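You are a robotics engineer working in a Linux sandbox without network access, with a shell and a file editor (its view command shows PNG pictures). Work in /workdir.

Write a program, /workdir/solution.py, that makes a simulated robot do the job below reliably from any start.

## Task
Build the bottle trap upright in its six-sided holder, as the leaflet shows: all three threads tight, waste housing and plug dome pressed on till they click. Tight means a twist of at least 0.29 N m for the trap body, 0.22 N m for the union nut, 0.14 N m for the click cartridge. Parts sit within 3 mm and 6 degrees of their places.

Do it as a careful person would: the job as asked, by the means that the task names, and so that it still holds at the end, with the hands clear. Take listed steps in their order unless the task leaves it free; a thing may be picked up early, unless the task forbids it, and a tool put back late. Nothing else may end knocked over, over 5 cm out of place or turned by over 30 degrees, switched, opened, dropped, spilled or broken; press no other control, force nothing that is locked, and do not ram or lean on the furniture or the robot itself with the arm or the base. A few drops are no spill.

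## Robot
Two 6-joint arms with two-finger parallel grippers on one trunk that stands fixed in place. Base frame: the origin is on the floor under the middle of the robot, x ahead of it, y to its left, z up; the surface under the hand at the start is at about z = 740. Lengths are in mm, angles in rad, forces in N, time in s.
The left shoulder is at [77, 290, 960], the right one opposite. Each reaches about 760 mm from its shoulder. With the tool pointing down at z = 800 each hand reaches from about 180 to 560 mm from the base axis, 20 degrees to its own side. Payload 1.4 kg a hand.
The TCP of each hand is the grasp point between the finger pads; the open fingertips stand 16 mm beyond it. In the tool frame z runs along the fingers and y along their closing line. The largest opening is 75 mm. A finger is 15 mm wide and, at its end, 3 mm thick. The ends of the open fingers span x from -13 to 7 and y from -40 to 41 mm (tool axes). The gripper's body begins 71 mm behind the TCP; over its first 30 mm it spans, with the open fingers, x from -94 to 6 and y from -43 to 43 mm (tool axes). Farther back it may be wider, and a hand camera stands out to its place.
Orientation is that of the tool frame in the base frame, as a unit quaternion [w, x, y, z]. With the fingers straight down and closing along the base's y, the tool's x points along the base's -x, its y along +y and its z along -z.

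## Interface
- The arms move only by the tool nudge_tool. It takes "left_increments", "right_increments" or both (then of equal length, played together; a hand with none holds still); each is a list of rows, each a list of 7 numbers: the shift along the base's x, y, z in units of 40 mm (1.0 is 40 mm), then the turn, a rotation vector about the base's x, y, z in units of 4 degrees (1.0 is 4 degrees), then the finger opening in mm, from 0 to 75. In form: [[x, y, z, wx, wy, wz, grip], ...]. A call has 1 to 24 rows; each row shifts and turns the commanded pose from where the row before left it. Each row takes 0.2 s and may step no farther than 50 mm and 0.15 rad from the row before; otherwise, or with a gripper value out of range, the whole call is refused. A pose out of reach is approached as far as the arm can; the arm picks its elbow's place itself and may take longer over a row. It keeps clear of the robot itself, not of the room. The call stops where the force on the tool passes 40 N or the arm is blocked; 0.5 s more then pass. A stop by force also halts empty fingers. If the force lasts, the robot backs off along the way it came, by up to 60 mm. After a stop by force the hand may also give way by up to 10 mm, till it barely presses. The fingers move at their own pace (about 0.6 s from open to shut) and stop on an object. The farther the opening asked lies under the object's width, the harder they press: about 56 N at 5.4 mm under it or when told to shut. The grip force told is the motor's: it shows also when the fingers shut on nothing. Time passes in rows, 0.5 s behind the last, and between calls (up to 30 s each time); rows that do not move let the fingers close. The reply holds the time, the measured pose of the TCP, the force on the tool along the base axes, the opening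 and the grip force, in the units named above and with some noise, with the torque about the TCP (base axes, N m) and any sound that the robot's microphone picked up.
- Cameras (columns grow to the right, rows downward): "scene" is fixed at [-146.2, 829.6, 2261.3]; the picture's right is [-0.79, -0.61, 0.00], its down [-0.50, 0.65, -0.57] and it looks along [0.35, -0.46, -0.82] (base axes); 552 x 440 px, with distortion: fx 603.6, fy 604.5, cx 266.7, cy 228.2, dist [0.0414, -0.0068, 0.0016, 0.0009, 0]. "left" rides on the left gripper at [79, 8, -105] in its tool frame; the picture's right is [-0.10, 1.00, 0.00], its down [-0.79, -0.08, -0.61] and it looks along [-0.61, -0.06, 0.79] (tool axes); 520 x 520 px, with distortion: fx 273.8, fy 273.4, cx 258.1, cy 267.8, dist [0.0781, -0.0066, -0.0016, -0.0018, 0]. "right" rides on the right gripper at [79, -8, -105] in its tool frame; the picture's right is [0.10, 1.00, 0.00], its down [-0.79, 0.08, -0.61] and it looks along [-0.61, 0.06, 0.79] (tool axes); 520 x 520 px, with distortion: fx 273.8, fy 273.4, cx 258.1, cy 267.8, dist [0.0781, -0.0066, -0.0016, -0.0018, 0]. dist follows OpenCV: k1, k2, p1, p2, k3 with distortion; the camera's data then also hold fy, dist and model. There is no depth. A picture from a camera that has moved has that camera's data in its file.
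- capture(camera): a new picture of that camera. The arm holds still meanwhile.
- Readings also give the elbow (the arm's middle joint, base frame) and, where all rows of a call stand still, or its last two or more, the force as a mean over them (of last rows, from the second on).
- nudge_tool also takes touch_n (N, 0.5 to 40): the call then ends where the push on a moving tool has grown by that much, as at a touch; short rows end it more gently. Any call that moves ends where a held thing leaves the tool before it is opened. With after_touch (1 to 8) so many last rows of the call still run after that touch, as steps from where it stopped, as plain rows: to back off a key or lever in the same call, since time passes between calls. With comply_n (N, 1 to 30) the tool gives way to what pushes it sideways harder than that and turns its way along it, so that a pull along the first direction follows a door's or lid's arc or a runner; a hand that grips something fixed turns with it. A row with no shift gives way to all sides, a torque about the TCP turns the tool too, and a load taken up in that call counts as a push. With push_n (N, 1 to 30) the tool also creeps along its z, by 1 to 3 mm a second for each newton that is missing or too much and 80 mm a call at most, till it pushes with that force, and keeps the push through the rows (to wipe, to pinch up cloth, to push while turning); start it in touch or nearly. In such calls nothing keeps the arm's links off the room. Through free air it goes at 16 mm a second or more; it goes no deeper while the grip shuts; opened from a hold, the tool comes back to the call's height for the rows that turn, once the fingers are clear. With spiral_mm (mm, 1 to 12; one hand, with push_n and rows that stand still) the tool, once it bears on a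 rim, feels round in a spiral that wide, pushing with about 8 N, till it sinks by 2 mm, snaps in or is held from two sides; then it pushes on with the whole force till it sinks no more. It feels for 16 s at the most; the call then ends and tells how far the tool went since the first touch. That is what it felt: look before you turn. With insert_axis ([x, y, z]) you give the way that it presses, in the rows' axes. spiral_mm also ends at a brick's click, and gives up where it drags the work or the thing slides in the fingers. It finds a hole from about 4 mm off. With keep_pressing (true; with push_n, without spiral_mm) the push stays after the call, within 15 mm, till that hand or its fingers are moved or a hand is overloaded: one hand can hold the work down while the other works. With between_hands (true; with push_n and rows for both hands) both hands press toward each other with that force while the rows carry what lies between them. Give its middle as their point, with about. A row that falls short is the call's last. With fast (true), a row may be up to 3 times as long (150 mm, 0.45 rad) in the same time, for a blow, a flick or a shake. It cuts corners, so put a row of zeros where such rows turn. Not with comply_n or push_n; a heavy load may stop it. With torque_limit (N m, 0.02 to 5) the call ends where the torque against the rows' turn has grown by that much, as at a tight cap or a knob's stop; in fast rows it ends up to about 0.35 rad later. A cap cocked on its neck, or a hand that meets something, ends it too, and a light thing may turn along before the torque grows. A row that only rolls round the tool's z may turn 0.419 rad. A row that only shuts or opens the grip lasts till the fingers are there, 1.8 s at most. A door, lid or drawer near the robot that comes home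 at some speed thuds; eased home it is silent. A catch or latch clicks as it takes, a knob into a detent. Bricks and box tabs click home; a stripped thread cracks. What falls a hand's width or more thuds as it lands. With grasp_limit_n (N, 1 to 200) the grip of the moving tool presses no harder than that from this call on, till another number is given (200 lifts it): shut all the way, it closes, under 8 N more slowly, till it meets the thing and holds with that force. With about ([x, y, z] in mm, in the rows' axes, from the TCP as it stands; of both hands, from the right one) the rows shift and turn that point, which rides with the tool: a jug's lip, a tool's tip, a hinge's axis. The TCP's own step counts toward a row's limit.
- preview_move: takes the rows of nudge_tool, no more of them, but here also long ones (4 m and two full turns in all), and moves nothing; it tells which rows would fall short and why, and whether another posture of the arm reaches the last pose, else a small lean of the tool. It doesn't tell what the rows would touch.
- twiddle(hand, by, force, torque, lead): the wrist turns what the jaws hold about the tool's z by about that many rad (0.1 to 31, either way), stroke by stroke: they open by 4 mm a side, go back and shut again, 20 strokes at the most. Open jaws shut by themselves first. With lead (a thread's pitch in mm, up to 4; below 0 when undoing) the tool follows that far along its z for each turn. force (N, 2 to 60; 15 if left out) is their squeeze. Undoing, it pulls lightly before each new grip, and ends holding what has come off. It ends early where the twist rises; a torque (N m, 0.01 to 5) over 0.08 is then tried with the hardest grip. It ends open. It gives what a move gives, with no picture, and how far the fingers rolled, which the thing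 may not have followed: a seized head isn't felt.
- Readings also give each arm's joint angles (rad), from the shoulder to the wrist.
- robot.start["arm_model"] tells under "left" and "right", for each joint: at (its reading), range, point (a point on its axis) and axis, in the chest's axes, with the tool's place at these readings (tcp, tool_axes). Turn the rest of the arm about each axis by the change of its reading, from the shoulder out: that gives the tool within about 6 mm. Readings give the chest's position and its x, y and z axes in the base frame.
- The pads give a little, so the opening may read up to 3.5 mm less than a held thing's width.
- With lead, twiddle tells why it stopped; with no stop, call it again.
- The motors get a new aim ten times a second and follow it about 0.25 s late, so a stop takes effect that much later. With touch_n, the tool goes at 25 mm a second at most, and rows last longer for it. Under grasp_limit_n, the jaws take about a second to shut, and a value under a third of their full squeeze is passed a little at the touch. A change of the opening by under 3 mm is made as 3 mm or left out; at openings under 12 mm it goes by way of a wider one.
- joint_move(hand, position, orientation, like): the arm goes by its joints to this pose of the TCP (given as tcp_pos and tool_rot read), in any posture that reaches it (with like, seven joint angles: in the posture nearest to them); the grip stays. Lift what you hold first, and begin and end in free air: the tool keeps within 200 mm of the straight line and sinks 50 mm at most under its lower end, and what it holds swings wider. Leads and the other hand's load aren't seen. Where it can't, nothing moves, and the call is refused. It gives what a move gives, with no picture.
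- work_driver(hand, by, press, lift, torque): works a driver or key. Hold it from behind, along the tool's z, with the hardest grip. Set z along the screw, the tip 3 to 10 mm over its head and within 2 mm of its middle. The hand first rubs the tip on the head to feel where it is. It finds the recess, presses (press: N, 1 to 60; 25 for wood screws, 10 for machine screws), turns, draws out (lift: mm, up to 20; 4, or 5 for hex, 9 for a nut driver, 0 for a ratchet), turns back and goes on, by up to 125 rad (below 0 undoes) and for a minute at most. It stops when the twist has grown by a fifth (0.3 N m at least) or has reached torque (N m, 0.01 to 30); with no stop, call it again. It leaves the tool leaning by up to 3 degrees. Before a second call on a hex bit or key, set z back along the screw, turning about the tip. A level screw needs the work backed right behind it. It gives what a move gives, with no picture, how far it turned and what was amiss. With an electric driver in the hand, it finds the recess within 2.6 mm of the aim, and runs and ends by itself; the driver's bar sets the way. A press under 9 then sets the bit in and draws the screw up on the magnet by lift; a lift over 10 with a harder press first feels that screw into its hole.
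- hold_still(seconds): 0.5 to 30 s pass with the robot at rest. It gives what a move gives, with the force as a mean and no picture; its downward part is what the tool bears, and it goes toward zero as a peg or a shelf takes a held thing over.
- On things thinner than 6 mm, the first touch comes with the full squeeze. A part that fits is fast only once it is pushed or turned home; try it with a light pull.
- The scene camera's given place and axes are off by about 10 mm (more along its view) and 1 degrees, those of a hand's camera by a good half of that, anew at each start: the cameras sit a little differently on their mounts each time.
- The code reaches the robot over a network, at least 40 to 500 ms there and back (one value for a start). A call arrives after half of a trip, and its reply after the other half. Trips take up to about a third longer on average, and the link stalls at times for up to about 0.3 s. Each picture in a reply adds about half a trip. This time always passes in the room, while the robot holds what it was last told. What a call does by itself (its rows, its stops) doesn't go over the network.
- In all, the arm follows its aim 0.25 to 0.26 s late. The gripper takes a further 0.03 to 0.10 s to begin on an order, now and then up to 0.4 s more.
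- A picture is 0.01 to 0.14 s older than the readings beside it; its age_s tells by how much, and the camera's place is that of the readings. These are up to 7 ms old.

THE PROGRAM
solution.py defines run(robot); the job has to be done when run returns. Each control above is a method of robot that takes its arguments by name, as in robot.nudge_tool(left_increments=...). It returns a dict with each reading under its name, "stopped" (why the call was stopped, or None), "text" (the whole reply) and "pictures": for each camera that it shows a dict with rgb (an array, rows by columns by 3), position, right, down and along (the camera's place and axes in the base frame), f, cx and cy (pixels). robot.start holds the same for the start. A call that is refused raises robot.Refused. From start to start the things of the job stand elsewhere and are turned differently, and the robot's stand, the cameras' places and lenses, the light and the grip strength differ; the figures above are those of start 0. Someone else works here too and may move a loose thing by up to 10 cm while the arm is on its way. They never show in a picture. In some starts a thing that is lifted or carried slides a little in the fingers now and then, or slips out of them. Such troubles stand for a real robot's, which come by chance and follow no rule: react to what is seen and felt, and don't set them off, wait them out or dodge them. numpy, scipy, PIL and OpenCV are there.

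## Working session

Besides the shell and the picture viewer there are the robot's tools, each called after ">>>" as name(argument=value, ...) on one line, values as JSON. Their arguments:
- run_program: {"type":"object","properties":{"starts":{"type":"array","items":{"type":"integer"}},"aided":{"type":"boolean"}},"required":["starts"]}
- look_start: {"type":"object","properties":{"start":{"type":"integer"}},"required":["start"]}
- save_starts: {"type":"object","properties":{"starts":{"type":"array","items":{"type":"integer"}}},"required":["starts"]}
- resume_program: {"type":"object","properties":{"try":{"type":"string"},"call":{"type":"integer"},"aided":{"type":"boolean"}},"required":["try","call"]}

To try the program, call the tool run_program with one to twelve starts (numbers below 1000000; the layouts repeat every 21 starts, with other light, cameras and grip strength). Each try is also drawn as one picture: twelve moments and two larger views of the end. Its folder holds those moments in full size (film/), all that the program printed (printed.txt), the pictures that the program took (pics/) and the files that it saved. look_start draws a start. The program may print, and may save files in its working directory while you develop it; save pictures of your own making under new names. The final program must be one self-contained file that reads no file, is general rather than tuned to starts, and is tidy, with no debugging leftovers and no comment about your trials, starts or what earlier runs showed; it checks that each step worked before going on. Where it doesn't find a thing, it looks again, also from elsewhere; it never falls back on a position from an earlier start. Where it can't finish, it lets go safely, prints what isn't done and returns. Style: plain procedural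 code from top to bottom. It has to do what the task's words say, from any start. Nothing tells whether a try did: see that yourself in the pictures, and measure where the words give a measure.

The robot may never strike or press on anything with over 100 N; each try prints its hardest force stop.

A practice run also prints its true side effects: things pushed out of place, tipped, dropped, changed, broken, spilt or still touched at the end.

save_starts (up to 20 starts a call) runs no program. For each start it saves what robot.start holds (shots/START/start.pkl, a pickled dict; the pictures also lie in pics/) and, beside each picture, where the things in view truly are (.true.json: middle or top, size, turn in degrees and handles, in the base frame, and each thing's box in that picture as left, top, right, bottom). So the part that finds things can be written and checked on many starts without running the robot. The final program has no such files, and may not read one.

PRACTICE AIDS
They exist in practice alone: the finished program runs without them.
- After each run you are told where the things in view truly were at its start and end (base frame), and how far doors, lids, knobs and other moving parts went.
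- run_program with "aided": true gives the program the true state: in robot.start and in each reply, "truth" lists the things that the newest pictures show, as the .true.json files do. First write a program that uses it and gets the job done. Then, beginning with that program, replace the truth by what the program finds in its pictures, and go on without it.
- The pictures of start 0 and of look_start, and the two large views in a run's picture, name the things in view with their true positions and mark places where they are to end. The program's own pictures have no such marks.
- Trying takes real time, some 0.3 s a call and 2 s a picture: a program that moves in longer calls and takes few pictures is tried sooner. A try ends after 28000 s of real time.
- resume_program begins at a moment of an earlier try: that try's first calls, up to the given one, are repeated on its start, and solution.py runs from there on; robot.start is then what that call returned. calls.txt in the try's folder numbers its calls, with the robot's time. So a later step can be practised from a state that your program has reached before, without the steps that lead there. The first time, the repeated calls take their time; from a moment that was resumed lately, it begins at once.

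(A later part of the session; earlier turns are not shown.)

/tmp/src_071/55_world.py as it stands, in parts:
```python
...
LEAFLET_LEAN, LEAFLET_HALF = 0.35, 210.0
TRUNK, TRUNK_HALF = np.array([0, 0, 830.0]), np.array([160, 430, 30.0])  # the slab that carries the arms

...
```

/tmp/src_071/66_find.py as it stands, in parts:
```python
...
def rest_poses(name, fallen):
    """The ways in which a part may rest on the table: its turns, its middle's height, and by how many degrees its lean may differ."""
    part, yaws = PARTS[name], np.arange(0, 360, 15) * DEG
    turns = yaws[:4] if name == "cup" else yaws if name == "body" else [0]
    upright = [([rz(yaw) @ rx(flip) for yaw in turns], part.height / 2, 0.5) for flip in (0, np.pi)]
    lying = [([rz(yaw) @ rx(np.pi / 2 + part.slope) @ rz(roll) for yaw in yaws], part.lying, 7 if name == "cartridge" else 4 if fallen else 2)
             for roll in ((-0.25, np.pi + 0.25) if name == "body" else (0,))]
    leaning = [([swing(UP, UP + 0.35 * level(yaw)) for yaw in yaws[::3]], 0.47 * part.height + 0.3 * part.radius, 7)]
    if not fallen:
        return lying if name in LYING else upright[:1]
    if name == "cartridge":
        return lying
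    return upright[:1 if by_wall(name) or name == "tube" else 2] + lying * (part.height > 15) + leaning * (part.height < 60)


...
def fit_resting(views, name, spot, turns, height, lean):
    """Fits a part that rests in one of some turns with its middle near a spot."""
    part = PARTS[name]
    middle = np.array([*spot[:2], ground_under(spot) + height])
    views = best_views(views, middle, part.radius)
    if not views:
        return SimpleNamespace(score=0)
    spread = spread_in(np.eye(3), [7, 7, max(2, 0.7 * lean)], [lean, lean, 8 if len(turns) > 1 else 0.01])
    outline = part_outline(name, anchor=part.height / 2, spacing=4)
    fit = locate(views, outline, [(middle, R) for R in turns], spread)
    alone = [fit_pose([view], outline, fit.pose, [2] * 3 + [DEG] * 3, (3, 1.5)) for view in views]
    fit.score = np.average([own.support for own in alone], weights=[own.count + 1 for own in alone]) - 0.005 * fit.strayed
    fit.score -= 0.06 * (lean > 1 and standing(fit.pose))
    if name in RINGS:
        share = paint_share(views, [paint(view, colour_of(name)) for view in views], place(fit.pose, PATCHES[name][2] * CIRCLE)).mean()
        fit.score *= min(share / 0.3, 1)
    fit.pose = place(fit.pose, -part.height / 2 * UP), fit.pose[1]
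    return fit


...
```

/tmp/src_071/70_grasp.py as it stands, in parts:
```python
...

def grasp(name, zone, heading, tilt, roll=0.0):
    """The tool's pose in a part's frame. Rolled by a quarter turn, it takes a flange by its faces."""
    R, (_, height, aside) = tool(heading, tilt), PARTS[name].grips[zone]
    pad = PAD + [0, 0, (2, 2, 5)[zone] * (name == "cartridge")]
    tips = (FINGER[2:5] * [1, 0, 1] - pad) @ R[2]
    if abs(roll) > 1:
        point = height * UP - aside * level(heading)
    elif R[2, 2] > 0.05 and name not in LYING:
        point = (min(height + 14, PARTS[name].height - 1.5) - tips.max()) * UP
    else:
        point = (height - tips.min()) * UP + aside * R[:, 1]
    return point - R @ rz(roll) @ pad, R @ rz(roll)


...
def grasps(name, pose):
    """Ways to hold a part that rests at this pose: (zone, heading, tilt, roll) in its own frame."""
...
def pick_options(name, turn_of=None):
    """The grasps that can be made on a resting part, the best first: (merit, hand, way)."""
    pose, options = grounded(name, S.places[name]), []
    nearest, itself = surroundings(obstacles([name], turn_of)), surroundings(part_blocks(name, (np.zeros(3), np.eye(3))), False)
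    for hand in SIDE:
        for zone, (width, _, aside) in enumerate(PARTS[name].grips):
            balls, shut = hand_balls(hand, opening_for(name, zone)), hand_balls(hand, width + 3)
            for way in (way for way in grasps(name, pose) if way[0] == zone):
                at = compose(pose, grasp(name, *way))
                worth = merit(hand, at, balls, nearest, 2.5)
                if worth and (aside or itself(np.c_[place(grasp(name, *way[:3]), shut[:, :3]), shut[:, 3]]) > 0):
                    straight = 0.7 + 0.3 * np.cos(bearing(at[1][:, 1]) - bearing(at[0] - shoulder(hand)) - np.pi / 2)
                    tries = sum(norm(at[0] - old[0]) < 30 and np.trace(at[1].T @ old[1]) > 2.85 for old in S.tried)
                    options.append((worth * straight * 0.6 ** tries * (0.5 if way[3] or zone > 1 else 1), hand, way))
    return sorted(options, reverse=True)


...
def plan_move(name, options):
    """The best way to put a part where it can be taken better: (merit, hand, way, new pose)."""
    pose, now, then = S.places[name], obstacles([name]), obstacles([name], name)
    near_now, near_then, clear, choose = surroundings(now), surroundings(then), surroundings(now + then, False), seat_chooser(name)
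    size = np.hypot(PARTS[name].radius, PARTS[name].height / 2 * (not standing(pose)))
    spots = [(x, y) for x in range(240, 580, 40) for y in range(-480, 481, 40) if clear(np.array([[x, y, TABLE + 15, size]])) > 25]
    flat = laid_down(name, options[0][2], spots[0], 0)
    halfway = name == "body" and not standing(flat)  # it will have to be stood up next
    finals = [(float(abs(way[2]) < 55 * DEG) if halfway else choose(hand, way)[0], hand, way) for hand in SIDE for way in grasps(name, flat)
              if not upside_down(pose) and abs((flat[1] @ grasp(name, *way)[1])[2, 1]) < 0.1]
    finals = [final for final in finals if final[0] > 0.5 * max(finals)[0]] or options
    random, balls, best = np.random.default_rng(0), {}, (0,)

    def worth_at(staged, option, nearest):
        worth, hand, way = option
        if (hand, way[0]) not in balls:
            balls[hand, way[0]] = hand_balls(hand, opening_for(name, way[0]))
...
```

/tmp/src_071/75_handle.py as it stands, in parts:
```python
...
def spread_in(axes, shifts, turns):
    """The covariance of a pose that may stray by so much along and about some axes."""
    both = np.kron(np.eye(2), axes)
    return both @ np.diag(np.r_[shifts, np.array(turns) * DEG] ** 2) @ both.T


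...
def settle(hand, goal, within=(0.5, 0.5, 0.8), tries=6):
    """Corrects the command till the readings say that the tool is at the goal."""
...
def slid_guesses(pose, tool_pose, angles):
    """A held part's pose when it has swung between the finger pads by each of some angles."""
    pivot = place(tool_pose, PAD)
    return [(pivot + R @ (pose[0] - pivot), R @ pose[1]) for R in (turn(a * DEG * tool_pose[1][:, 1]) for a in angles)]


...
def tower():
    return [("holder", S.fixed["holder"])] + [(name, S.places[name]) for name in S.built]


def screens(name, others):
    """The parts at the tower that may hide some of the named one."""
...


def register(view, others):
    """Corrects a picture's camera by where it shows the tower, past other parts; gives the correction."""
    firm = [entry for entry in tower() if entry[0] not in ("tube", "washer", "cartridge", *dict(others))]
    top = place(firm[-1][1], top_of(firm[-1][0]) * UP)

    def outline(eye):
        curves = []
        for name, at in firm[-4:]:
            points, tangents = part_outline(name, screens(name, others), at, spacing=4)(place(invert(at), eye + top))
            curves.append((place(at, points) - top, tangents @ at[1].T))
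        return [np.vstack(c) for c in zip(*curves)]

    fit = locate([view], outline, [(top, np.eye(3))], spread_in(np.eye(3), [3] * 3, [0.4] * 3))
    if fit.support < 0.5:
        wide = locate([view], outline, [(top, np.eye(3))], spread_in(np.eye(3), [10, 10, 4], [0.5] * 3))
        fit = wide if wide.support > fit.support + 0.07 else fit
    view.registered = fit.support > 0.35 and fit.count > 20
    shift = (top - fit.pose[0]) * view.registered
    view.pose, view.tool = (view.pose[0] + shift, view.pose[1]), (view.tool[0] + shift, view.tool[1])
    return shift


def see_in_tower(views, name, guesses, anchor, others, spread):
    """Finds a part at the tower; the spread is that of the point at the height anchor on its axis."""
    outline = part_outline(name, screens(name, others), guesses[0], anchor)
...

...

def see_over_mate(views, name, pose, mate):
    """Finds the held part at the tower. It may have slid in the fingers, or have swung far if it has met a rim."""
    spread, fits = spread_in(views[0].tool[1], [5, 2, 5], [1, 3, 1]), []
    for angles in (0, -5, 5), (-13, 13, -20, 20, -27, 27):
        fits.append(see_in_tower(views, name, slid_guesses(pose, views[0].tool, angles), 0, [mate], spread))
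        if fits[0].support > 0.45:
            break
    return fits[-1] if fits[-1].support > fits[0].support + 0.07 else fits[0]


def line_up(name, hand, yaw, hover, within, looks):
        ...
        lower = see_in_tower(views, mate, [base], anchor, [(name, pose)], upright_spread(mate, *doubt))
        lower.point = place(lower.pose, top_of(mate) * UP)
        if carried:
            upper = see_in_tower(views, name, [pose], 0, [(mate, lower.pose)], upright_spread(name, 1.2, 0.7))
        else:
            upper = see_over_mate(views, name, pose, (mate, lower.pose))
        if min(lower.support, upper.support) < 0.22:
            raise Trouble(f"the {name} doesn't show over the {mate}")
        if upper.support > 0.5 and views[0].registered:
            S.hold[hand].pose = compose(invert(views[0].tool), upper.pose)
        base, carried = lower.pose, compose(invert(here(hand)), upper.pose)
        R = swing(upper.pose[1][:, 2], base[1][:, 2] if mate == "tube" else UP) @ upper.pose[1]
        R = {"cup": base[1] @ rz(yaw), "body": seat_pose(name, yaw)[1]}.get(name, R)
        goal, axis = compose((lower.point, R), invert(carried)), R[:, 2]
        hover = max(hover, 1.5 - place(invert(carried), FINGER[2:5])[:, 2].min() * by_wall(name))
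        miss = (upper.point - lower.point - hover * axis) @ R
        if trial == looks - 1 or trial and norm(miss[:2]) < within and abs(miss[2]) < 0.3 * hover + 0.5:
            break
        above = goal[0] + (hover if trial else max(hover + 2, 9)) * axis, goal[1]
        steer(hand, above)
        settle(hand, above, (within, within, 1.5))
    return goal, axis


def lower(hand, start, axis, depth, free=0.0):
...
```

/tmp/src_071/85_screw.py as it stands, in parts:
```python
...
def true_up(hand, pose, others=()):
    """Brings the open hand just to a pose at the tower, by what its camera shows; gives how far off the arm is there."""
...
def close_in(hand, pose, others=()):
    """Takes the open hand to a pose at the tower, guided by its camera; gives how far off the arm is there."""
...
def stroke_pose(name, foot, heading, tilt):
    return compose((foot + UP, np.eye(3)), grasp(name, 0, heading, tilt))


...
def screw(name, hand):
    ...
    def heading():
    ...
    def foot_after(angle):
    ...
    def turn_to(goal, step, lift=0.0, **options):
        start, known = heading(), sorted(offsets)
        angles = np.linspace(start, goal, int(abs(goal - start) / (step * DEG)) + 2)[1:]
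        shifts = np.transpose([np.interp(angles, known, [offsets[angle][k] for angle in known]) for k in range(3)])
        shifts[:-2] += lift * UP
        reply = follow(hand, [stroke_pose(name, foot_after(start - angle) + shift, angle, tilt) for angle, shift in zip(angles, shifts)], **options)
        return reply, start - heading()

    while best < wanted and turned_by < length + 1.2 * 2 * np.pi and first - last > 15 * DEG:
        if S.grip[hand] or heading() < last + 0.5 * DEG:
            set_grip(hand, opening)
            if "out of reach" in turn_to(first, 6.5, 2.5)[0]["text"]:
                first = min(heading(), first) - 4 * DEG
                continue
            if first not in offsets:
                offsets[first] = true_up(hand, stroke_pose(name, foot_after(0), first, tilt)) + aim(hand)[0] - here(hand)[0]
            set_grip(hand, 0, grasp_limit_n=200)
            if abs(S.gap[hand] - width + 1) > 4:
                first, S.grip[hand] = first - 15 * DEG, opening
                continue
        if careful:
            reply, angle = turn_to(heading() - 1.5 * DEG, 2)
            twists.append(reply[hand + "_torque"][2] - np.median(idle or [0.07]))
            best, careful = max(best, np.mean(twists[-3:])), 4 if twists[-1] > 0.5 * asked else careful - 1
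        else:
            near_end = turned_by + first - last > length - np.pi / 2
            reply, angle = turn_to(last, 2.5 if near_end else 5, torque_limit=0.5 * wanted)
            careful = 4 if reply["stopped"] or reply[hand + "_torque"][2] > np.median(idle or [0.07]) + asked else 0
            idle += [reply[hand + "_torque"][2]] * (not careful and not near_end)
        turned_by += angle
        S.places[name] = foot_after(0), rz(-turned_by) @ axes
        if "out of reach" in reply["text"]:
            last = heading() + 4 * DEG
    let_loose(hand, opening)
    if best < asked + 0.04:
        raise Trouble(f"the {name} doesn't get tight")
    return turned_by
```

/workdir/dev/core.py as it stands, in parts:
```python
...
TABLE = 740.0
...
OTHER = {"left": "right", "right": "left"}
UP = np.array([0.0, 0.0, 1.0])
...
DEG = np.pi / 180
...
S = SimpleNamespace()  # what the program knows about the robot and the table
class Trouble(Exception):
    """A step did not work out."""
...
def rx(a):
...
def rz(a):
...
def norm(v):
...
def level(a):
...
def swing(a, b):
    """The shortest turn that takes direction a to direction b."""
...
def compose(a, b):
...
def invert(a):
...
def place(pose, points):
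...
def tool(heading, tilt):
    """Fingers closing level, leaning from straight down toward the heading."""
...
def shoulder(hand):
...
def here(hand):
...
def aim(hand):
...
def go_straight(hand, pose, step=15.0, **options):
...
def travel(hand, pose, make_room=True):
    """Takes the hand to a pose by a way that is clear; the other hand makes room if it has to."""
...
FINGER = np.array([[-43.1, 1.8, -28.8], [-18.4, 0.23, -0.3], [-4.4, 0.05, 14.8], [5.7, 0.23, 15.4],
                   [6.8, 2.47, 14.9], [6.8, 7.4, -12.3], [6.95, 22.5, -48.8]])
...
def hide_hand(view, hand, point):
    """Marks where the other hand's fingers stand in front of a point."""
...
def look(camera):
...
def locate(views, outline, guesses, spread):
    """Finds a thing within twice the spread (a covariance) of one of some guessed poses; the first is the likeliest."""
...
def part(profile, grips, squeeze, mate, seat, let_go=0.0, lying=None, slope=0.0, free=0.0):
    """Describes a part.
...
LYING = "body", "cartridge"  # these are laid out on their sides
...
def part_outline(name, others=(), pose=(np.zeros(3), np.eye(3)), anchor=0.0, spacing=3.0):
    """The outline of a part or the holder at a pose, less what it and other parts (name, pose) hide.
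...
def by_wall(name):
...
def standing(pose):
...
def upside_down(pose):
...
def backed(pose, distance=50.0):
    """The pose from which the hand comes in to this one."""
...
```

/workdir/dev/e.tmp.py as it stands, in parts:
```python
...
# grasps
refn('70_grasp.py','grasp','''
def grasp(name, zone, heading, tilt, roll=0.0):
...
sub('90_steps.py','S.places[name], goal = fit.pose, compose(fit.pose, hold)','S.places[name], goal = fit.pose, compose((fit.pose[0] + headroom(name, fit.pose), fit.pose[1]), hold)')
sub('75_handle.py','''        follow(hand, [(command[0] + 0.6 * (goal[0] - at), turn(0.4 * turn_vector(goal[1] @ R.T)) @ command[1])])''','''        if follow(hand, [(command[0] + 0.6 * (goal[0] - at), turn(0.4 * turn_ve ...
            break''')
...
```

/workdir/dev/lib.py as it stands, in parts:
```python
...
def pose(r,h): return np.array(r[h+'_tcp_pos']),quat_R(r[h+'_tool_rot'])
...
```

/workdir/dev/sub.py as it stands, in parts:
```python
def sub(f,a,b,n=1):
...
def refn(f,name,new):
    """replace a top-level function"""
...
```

```bash
cd /workdir/dev; export OMP_NUM_THREADS=1; cat > ed1.py <<'E'
exec(open('sub.py').read())
# A: spots on the table
sub('55_world.py','TRUNK, TRUNK_HALF','BENCH_HALF = np.array([300, 600])  # the table reaches well beyond this from the holder\nTRUNK, TRUNK_HALF')
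sub('70_grasp.py','''    spots = [(x, y) for x in range(240, 580, 40) for y in range(-480, 481, 40) if clear(np.array([[x, y, TABLE + 15, size]])) > 25]
''','''    spots = [(x, y) for x in range(240, 580, 40) for y in range(-480, 481, 40) if clear(np.array([[x, y, TABLE + 15, size]])) > 25
             and (np.abs(place(invert(S.fixed["holder"]), [x, y, TABLE])[:2]) < BENCH_HALF).all()]
''')
# B: the body's shoulder
sub('70_grasp.py','''    tips = (FINGER[2:5] * [1, 0, 1] - pad) @ R[2]
''','''    tips = (FINGER[2:5] * [1, 0, 1] - pad) @ R[2]
    height += backs_down(name, zone, tilt)
''')
sub('70_grasp.py','''def grasp(name, zone''','''def backs_down(name, zone, tilt):
    """How far the fingers' backs reach down past their tips, over the body's shoulder."""
    return 22 * np.tan(np.clip(-tilt - 33 * DEG, 0, 1)) * (name == "body" and not zone)


def grasp(name, zone''')
sub('70_grasp.py','''            for way in (way for way in grasps(name, pose) if way[0] == zone):''','''            for way in (way for way in grasps(name, pose) if way[0] == zone and backs_down(name, zone, way[2]) < 7):''')
sub('70_grasp.py','''                    options.append((worth * straight * 0.6 ** tries * (0.5 if way[3] or zone > 1 else 1), hand, way))''',
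'''                    awkward = way[3] or zone > 1 or backs_down(name, zone, way[2])
                    options.append((worth * straight * 0.6 ** tries * (0.5 if awkward else 1), hand, way))''')
sub('70_grasp.py','''    finals = [(float(abs(way[2]) < 55 * DEG) if halfway''','''    finals = [(float(0 < way[2] < 67 * DEG and not way[0]) if halfway''')
# C: strokes
sub('75_handle.py','''    firm = [entry for entry in tower() if entry[0] not in ("tube", "washer", "cartridge", *dict(others))]
''','''    braced = not S.grip[OTHER[view.hand]] and OTHER[view.hand] not in S.hold
    firm = [entry for entry in tower() if entry[0] not in ("tube", "washer", "nut" if braced else "cartridge", *dict(others))]
''')
sub('75_handle.py','''    fit = locate([view], outline, [(top, np.eye(3))], spread_in(np.eye(3), [3] * 3, [0.4] * 3))
    if fit.support < 0.5:
        wide = locate([view], outline, [(top, np.eye(3))], spread_in(np.eye(3), [10, 10, 4], [0.5] * 3))''',
'''    lean = [0.8 if braced else 0.4] * 3
    fit = locate([view], outline, [(top, np.eye(3))], spread_in(np.eye(3), [3] * 3, lean))
    if fit.support < 0.5:
        wide = locate([view], outline, [(top, np.eye(3))], spread_in(np.eye(3), [10, 10, 4], lean))''')
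sub('75_handle.py','''            points, tangents = part_outline(name, screens(name, others), at, spacing=4)(place(invert(at), eye + top))''',
'''            points, tangents = part_outline(name, screens(name, others), at, spacing=2 if name == "cartridge" else 4)(place(invert(at), eye + top))''')
refn('85_screw.py','true_up','''def true_up(hand, pose, others=(), step=0.0):
    """Brings the open hand just to a pose at the tower, by what its camera shows; gives how far off the arm is there."""
    view = look(hand)
    hide_hand(view, OTHER[hand], pose[0])
    shift = -register(view, others)
    if not view.registered:
        raise Trouble("the trap doesn't show in its holder")
    go_straight(hand, (pose[0] + shift, pose[1]), step) if step else settle(hand, (pose[0] + shift, pose[1]))
    return shift
''')
E
grep -n "close_in\|true_up" src/*.py; cat sub.py; cat t50.py
```

```text
src/85_screw.py:7:def true_up(hand, pose, others=()):
src/85_screw.py:14:def close_in(hand, pose, others=()):
src/85_screw.py:18:    return true_up(hand, pose, others)
src/85_screw.py:29:    close_in(hand, max(choices, key=lambda choice: choice[0])[1])
src/85_screw.py:75:    offsets = {middle: close_in(hand, stroke_pose(name, foot, middle, tilt)) + aim(hand)[0] - here(hand)[0]}
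src/85_screw.py:99:                offsets[first] = true_up(hand, stroke_pose(name, foot_after(0), first, tilt)) + aim(hand)[0] - here(hand)[0]
src/90_steps.py:226:        start = at + depth * UP + close_in(hand, (at + depth * UP, R), [(name, S.places[name])]), R
def sub(f,a,b,n=1):
    s=open('src/'+f).read(); assert s.count(a)>=1,(f,a); open('src/'+f,'w').write(s.replace(a,b) if n==0 else s.replace(a,b,n))
def refn(f,name,new):
    """replace a top-level function"""
    import re
    s=open('src/'+f).read(); m=re.search(r'^def %s\(.*?(?=^\S|\Z)'%name,s[:],re.S|re.M)
    i=s.index('def %s('%name); j=i+4
    m=re.search(r'\n\n\n(?=\S)',s[i:]); j=i+m.start() if m else len(s.rstrip('\n'))
    open('src/'+f,'w').write(s[:i]+new.strip('\n')+s[j:])
import sys; A=sys.argv[1:]; sys.argv=sys.argv[:1]
exec(open('t10.py').read().split("if __name__")[0])
for i in map(int,A):
    setup(i); t0=time.time(); name='body'
    for n in ('cup','seal'): S.places[n]=seat_pose(n); S.built.append(n)
    txt=''; c=centre_of(name,S.places[name])
    for k in range(4):
        o=pick_options(name); d=plan_direct(name,o); w=d[0]
        if w>(0.3,0.1,0,0)[k]: break
        if not o: txt+=' NONE'; break
        txt+=' (%.2f|%.2f)'%(w,o[0][0])
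        p=best_move(name,o); txt+='[%.2f]'%p[0]
        if len(p)<2: txt+='FAIL'; break
        S.places[name]=p[3]; txt+=wtxt(p)+('^' if standing(p[3]) else '_')
    print(i,'r%d'%min(norm((c-shoulder(h))[:2]) for h in SIDE),txt,'%.2f'%w,wtxt(d) if w else '','hd %d'%(wrap(d[2][1]+d[3]+bearing(S.fixed['holder'][1][:,0])-bearing(S.fixed['holder'][0]-shoulder(d[1])))/DEG) if w else '','%.0fs'%(time.time()-t0),flush=True)
```

```bash
cd /workdir/dev; export OMP_NUM_THREADS=1; python3 - <<'E'
s=open('ed1.py').read(); s=s[:s.index("refn('85_screw.py','true_up'")]
exec(s)
refn('85_screw.py','true_up','''def arm_error(hand, known, others=()):
    """How far off the arm is at the tower, by what its camera shows, or else as it is known."""
    view = look(hand)
    hide_hand(view, OTHER[hand], S.fixed["holder"][0])
    shift = -register(view, others)
    return shift if view.registered else known
''')
refn('85_screw.py','close_in','''def close_in(hand, pose, others=()):
    """Takes the open hand to a pose at the tower, guided by its camera; gives how far off the arm is there."""
    travel(hand, backed(pose, 40))
    shift = arm_error(hand, np.zeros(3), others)
    go_straight(hand, (pose[0] + shift, pose[1]), 8)
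    shift = arm_error(hand, shift, others)
    settle(hand, (pose[0] + shift, pose[1]))
    return shift
''')
sub('85_screw.py','compose((foot + UP, np.eye(3))','compose((foot + (2.5 if name == "body" else 1) * UP, np.eye(3))')
sub('85_screw.py','''    offsets = {middle: close_in(hand, stroke_pose(name, foot, middle, tilt)) + aim(hand)[0] - here(hand)[0]}
    turned_by, idle, twists, best, careful = 0.0, [], [0, 0], 0.0, 0
''','''    offsets, lag = {middle: close_in(hand, stroke_pose(name, foot, middle, tilt))}, aim(hand)[0] - here(hand)[0]
    turned_by, idle, twists, best, careful, misses = 0.0, [], [0, 0], 0.0, 0, 0
''')
sub('85_screw.py','''        shifts = np.transpose([np.interp''','''        shifts = lag + np.transpose([np.interp''')
sub('85_screw.py','''and first - last > 15 * DEG:''','''and first - last > 15 * DEG and misses < 3:''')
sub('85_screw.py','''                offsets[first] = true_up(hand, stroke_pose(name, foot_after(0), first, tilt)) + aim(hand)[0] - here(hand)[0]
''','''                offsets[first] = arm_error(hand, offsets[middle])
            settle(hand, stroke_pose(name, foot_after(0) + offsets[first], first, tilt), (1.2, 1.2, 1))
            lag = aim(hand)[0] - here(hand)[0]
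''')
sub('85_screw.py','''                first, S.grip[hand] = first - 15 * DEG, opening
''','''                first, S.grip[hand], misses = first - 15 * DEG, opening, misses + 1
''')
sub('85_screw.py','''        if "out of reach" in reply["text"]:
            last = heading() + 4 * DEG
''','''        if "out of reach" in reply["text"]:
            last = heading() + 4 * DEG
        if S.gap[hand] < width - 6:
            break
''')
# D
sub('66_find.py','''    upright = [([rz(yaw) @ rx(flip) for yaw in turns], part.height / 2, 0.5) for flip in (0, np.pi)]
''','''    flips = (0, np.pi) if fallen and not by_wall(name) and name != "tube" else (0,)
    upright = [([rz(yaw) @ rx(flip) for yaw in turns], part.height / 2, 0.5) for flip in flips]
''')
sub('66_find.py','''    leaning = [([swing(UP, UP + 0.35 * level(yaw)) for yaw in yaws[::3]], 0.47 * part.height + 0.3 * part.radius, 7)]
    if not fallen:
        return lying if name in LYING else upright[:1]
    if name == "cartridge":
        return lying
    return upright[:1 if by_wall(name) or name == "tube" else 2] + lying * (part.height > 15) + leaning * (part.height < 60)''',
'''    leaning = [([swing(UP, UP + 0.35 * level(yaw)) @ rx(flip) for yaw in yaws[::3]], 0.47 * part.height + 0.3 * part.radius, 7) for flip in flips]
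    if not fallen or name == "cartridge":
        return lying if name in LYING else upright
    return upright + lying * (part.height > 15) + leaning * (part.height < 60)''')
sub('66_find.py','''(lean > 1 and standing(fit.pose))''','''(lean > 1 and (standing(fit.pose) or upside_down(fit.pose)))''')
refn('75_handle.py','see_over_mate','''def see_over_mate(views, name, pose, mate):
    """Finds the held part at the tower. It may have slid in the fingers or have swung far; the strainer may be the wrong way up."""
    spread, fits = spread_in(views[0].tool[1], [5, 2, 5], [1, 3, 1]), []
    for angles in [(0, -5, 5), (-13, 13, -20, 20, -27, 27)] + [(180, 170, 190)] * (name == "strainer"):
        fits.append(see_in_tower(views, name, slid_guesses(pose, views[0].tool, angles), 0, [mate], spread))
        if fits[0].support > 0.45:
            break
    return max(fits, key=lambda fit: fit.support + 0.07 * (fit is fits[0]))
''')
sub('75_handle.py','''        if upper.support > 0.5 and views[0].registered:
''','''        if upside_down(upper.pose):
            held, flip = S.hold[hand], compose(invert(pose), upper.pose)
            held.pose, held.rest = compose(held.pose, flip), compose(held.rest, flip)
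            raise Trouble(f"the {name} is upside down")
        if upper.support > 0.5 and views[0].registered:
''')
sub('75_handle.py','''        settle(hand, above, (within, within, 1.5))
''','''        settle(hand, above, (within, within, 1.5))
        if norm(here(hand)[0] - above[0]) > 7:
            raise Trouble(f"the {name} meets something over the {mate}")
''')
E
./build.sh xlog.py; python3 undef.py | grep -v "unused local"; cat t38.py; (python3 t50.py 0 1 2 3 4 5 6 7 8 9 10 > o1.txt &  python3 t50.py 11 12 13 14 15 16 17 18 19 20 > o2.txt; wait); cat o1.txt o2.txt
```

```text
unused globals {'run'}
import sys; A=sys.argv[1:]; sys.argv=sys.argv[:1]
exec(open('t36.py').read().split("if __name__")[0])
F=[]; _fr=fit_resting
def fit_resting(views,name,spot,turns,*a):
    f=_fr(views,name,spot,turns,*a); F.append(f); return f
for i,c in enumerate(cases(('060_*','055_*','068_*'))):
    tag='%s:%d'%(c.run[-2:],c.k)
    if not (tag in A or c.name in A or A[0] in '01' and i%2==int(A[0])): continue
    load(c.run,c.k); S.places.pop(c.name,None); V=pics(c.run,c.k+1,c.ends[min(1,len(c.ends)-1)]); F.clear(); t=time.time()
    m=find_parts(V,[c.name],True); G=sorted([f for f in F if f.score],key=lambda f:-f.score)
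    print(tag,'%-9s'%c.name,'tilt',int(c.t[3]),len(V),'MISS' if m else '',' | '.join('%.2f d%.0f t%.0f'%(f.score,norm(centre_of(c.name,f.pose)[:2]-c.t[:2]),np.arccos(f.pose[1][2,2].clip(-1,1))/DEG) for f in G[:4]),'(%d, %.0fs)'%(len(F),time.time()-t),flush=True)
0 r270  (0.00|0.96)[0.69]l0/54/0^ 0.86 l0/30/0 hd -5 3s
1 r303  (0.00|0.98)[0.80]l0/72/0^ 0.83 l0/30/0 hd -5 2s
2 r338  (0.00|0.83)[0.63]l0/54/0^ 0.83 l0/30/0 hd -30 2s
3 r645  (0.00|0.29)[0.20]r0/84/0_ (0.00|0.99)[0.60]l0/54/0^ 0.86 r0/30/0 hd -33 6s
4 r322  (0.00|0.91)[0.43]l0/60/0^ 0.86 l0/30/0 hd -30 2s
5 r299  (0.00|0.91)[0.34]r0/54/0^ 0.68 r0/30/0 hd -53 2s
6 r565  (0.00|0.82)[0.44]l0/-42/0^ 0.92 l0/37/0 hd -1 2s
7 r406  (0.00|1.00)[1.02]l1/114/0_ (0.00|1.00)[0.73]r0/54/0^ 0.83 l0/30/0 hd 34 5s
8 r284  (0.00|0.95)[0.64]l0/72/0^ 0.93 r0/30/0 hd -17 3s
9 r439  (0.00|0.99)[1.01]l1/114/0_ (0.00|0.77)[0.74]l0/60/0^ 0.85 l0/30/0 hd -30 5s
10 r337  (0.00|0.81)[0.41]l0/-42/0^ 0.85 l0/30/0 hd -15 2s
11 r431  (0.00|0.73)[0.73]l0/54/0^ 0.88 l0/30/0 hd -30 3s
12 r294  (0.00|0.82)[0.76]l0/66/0^ 0.87 r0/37/0 hd -27 2s
13 r622  (0.00|0.56)[0.23]r0/-48/0^ 0.85 r0/30/0 hd -25 2s
14 r467  (0.00|0.81)[0.83]l1/114/0_ (0.00|0.85)[0.87]l0/66/0^ 0.80 l0/30/0 hd -30 5s
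15 r291  (0.00|0.97)[0.73]l0/66/0^ 0.88 l0/30/0 hd -30 3s
16 r445  (0.00|0.99)[1.01]r1/114/0_ (0.00|1.00)[0.63]l0/60/0^ 0.87 r0/30/0 hd -33 5s
17 r268  (0.00|0.94)[0.72]l0/72/0^ 0.83 l0/37/0 hd -20 2s
18 r358  (0.00|0.98)[1.00]l0/90/0_ (0.00|0.99)[0.63]l0/54/0^ 0.90 r0/30/0 hd -17 6s
19 r416  (0.00|0.98)[1.00]l0/90/0_ (0.00|0.83)[0.50]l0/60/0^ 0.85 l0/30/0 hd -30 5s
20 r551  (0.00|0.99)[1.01]r1/114/0_ (0.00|0.98)[0.54]l0/54/0^ 0.83 r0/30/0 hd -33 5s
```

```bash
cd /workdir/dev; ls; wc -l src/*.py; cat build.sh
```

```text
a.png
a1.png
a3.png
a4.png
a8.png
b.png
ba1.pkl
ba1.py
build.sh
c1.pkl
c1.py
c2.py
c3.py
c3_1.pkl
c3_3.pkl
c3_4.pkl
c3_8.pkl
c4.py
cam.py
core.py
dbg.py
dimba.py
dv.py
e.tmp.py
e1.py
e2.py
e20.py
e3.py
e4.py
e5.py
e6.py
e7.py
ed1.py
edge.py
em1.py
f1.py
f2.py
f3.pkl
f3.py
f4.pkl
f4.py
g1.py
kin.py
lay0.pkl
lay1.pkl
lay10.pkl
lay11.pkl
lay12.pkl
lay13.pkl
lay14.pkl
lay15.pkl
lay16.pkl
lay17.pkl
lay18.pkl
lay19.pkl
lay2.pkl
lay20.pkl
lay3.pkl
lay4.pkl
lay5.pkl
lay6.pkl
lay7.pkl
lay8.pkl
lay9.pkl
leaf.py
lg.sh
lib.py
lr.py
m0.png
m12.png
m18.png
m6.png
mk.py
mk1.txt
mk2.txt
ms.py
o1.txt
o2.txt
p.out
p1.py
p1.txt
p2.py
p2.txt
p3.py
prevX.pkl
r1.py
r2.py
r3.py
rc.py
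s37.pkl
sm.sh
src
st_0.pkl
st_15.pkl
sub.py
sv.py
t1.py
t10.py
t11.py
t12.py
t13.py
t14.py
t15.py
t16.py
t17.py
t18.py
t19.py
t2.py
t20.py
t21.py
t22.py
t23.py
t24.py
t25.py
t3.py
t30.py
t31.py
t32.py
t33.py
t34.py
t35.py
t36.py
t37.py
t38.py
t39.py
t4.py
t40.py
t41.py
t42.py
t43.py
t44.py
t45.py
t46.py
t47.py
t48.py
t49.py
t5.py
t50.py
t51.py
t52.py
t53.py
t54.py
t55.py
t6.py
t7.py
t8.py
t9.py
truth.txt
undef.py
w1.py
xcommon.py
xdrop.py
xlog.py
    92 src/10_math.py
   115 src/20_arm.py
   214 src/30_move.py
   238 src/40_see.py
    49 src/45_shapes.py
    77 src/46_parts.py
   131 src/50_fixed.py
    57 src/55_world.py
   138 src/60_cal.py
    34 src/65_survey.py
   198 src/66_find.py
   216 src/70_grasp.py
   202 src/75_handle.py
    41 src/80_press.py
   128 src/85_screw.py
   345 src/90_steps.py
  2275 total
#!/bin/bash
cd /workdir/dev
python3 - "$@" <<'PY'
import glob,sys
core='\n\n\n'.join(open(f).read().strip('\n') for f in sorted(glob.glob('src/*.py')))+'\n'
open('core.py','w').write(core)
open('../solution.py','w').write(core+''.join('\n\n'+open(f).read() for f in sys.argv[1:]))
PY
python3 -c "import ast;ast.parse(open('/workdir/solution.py').read())"
```

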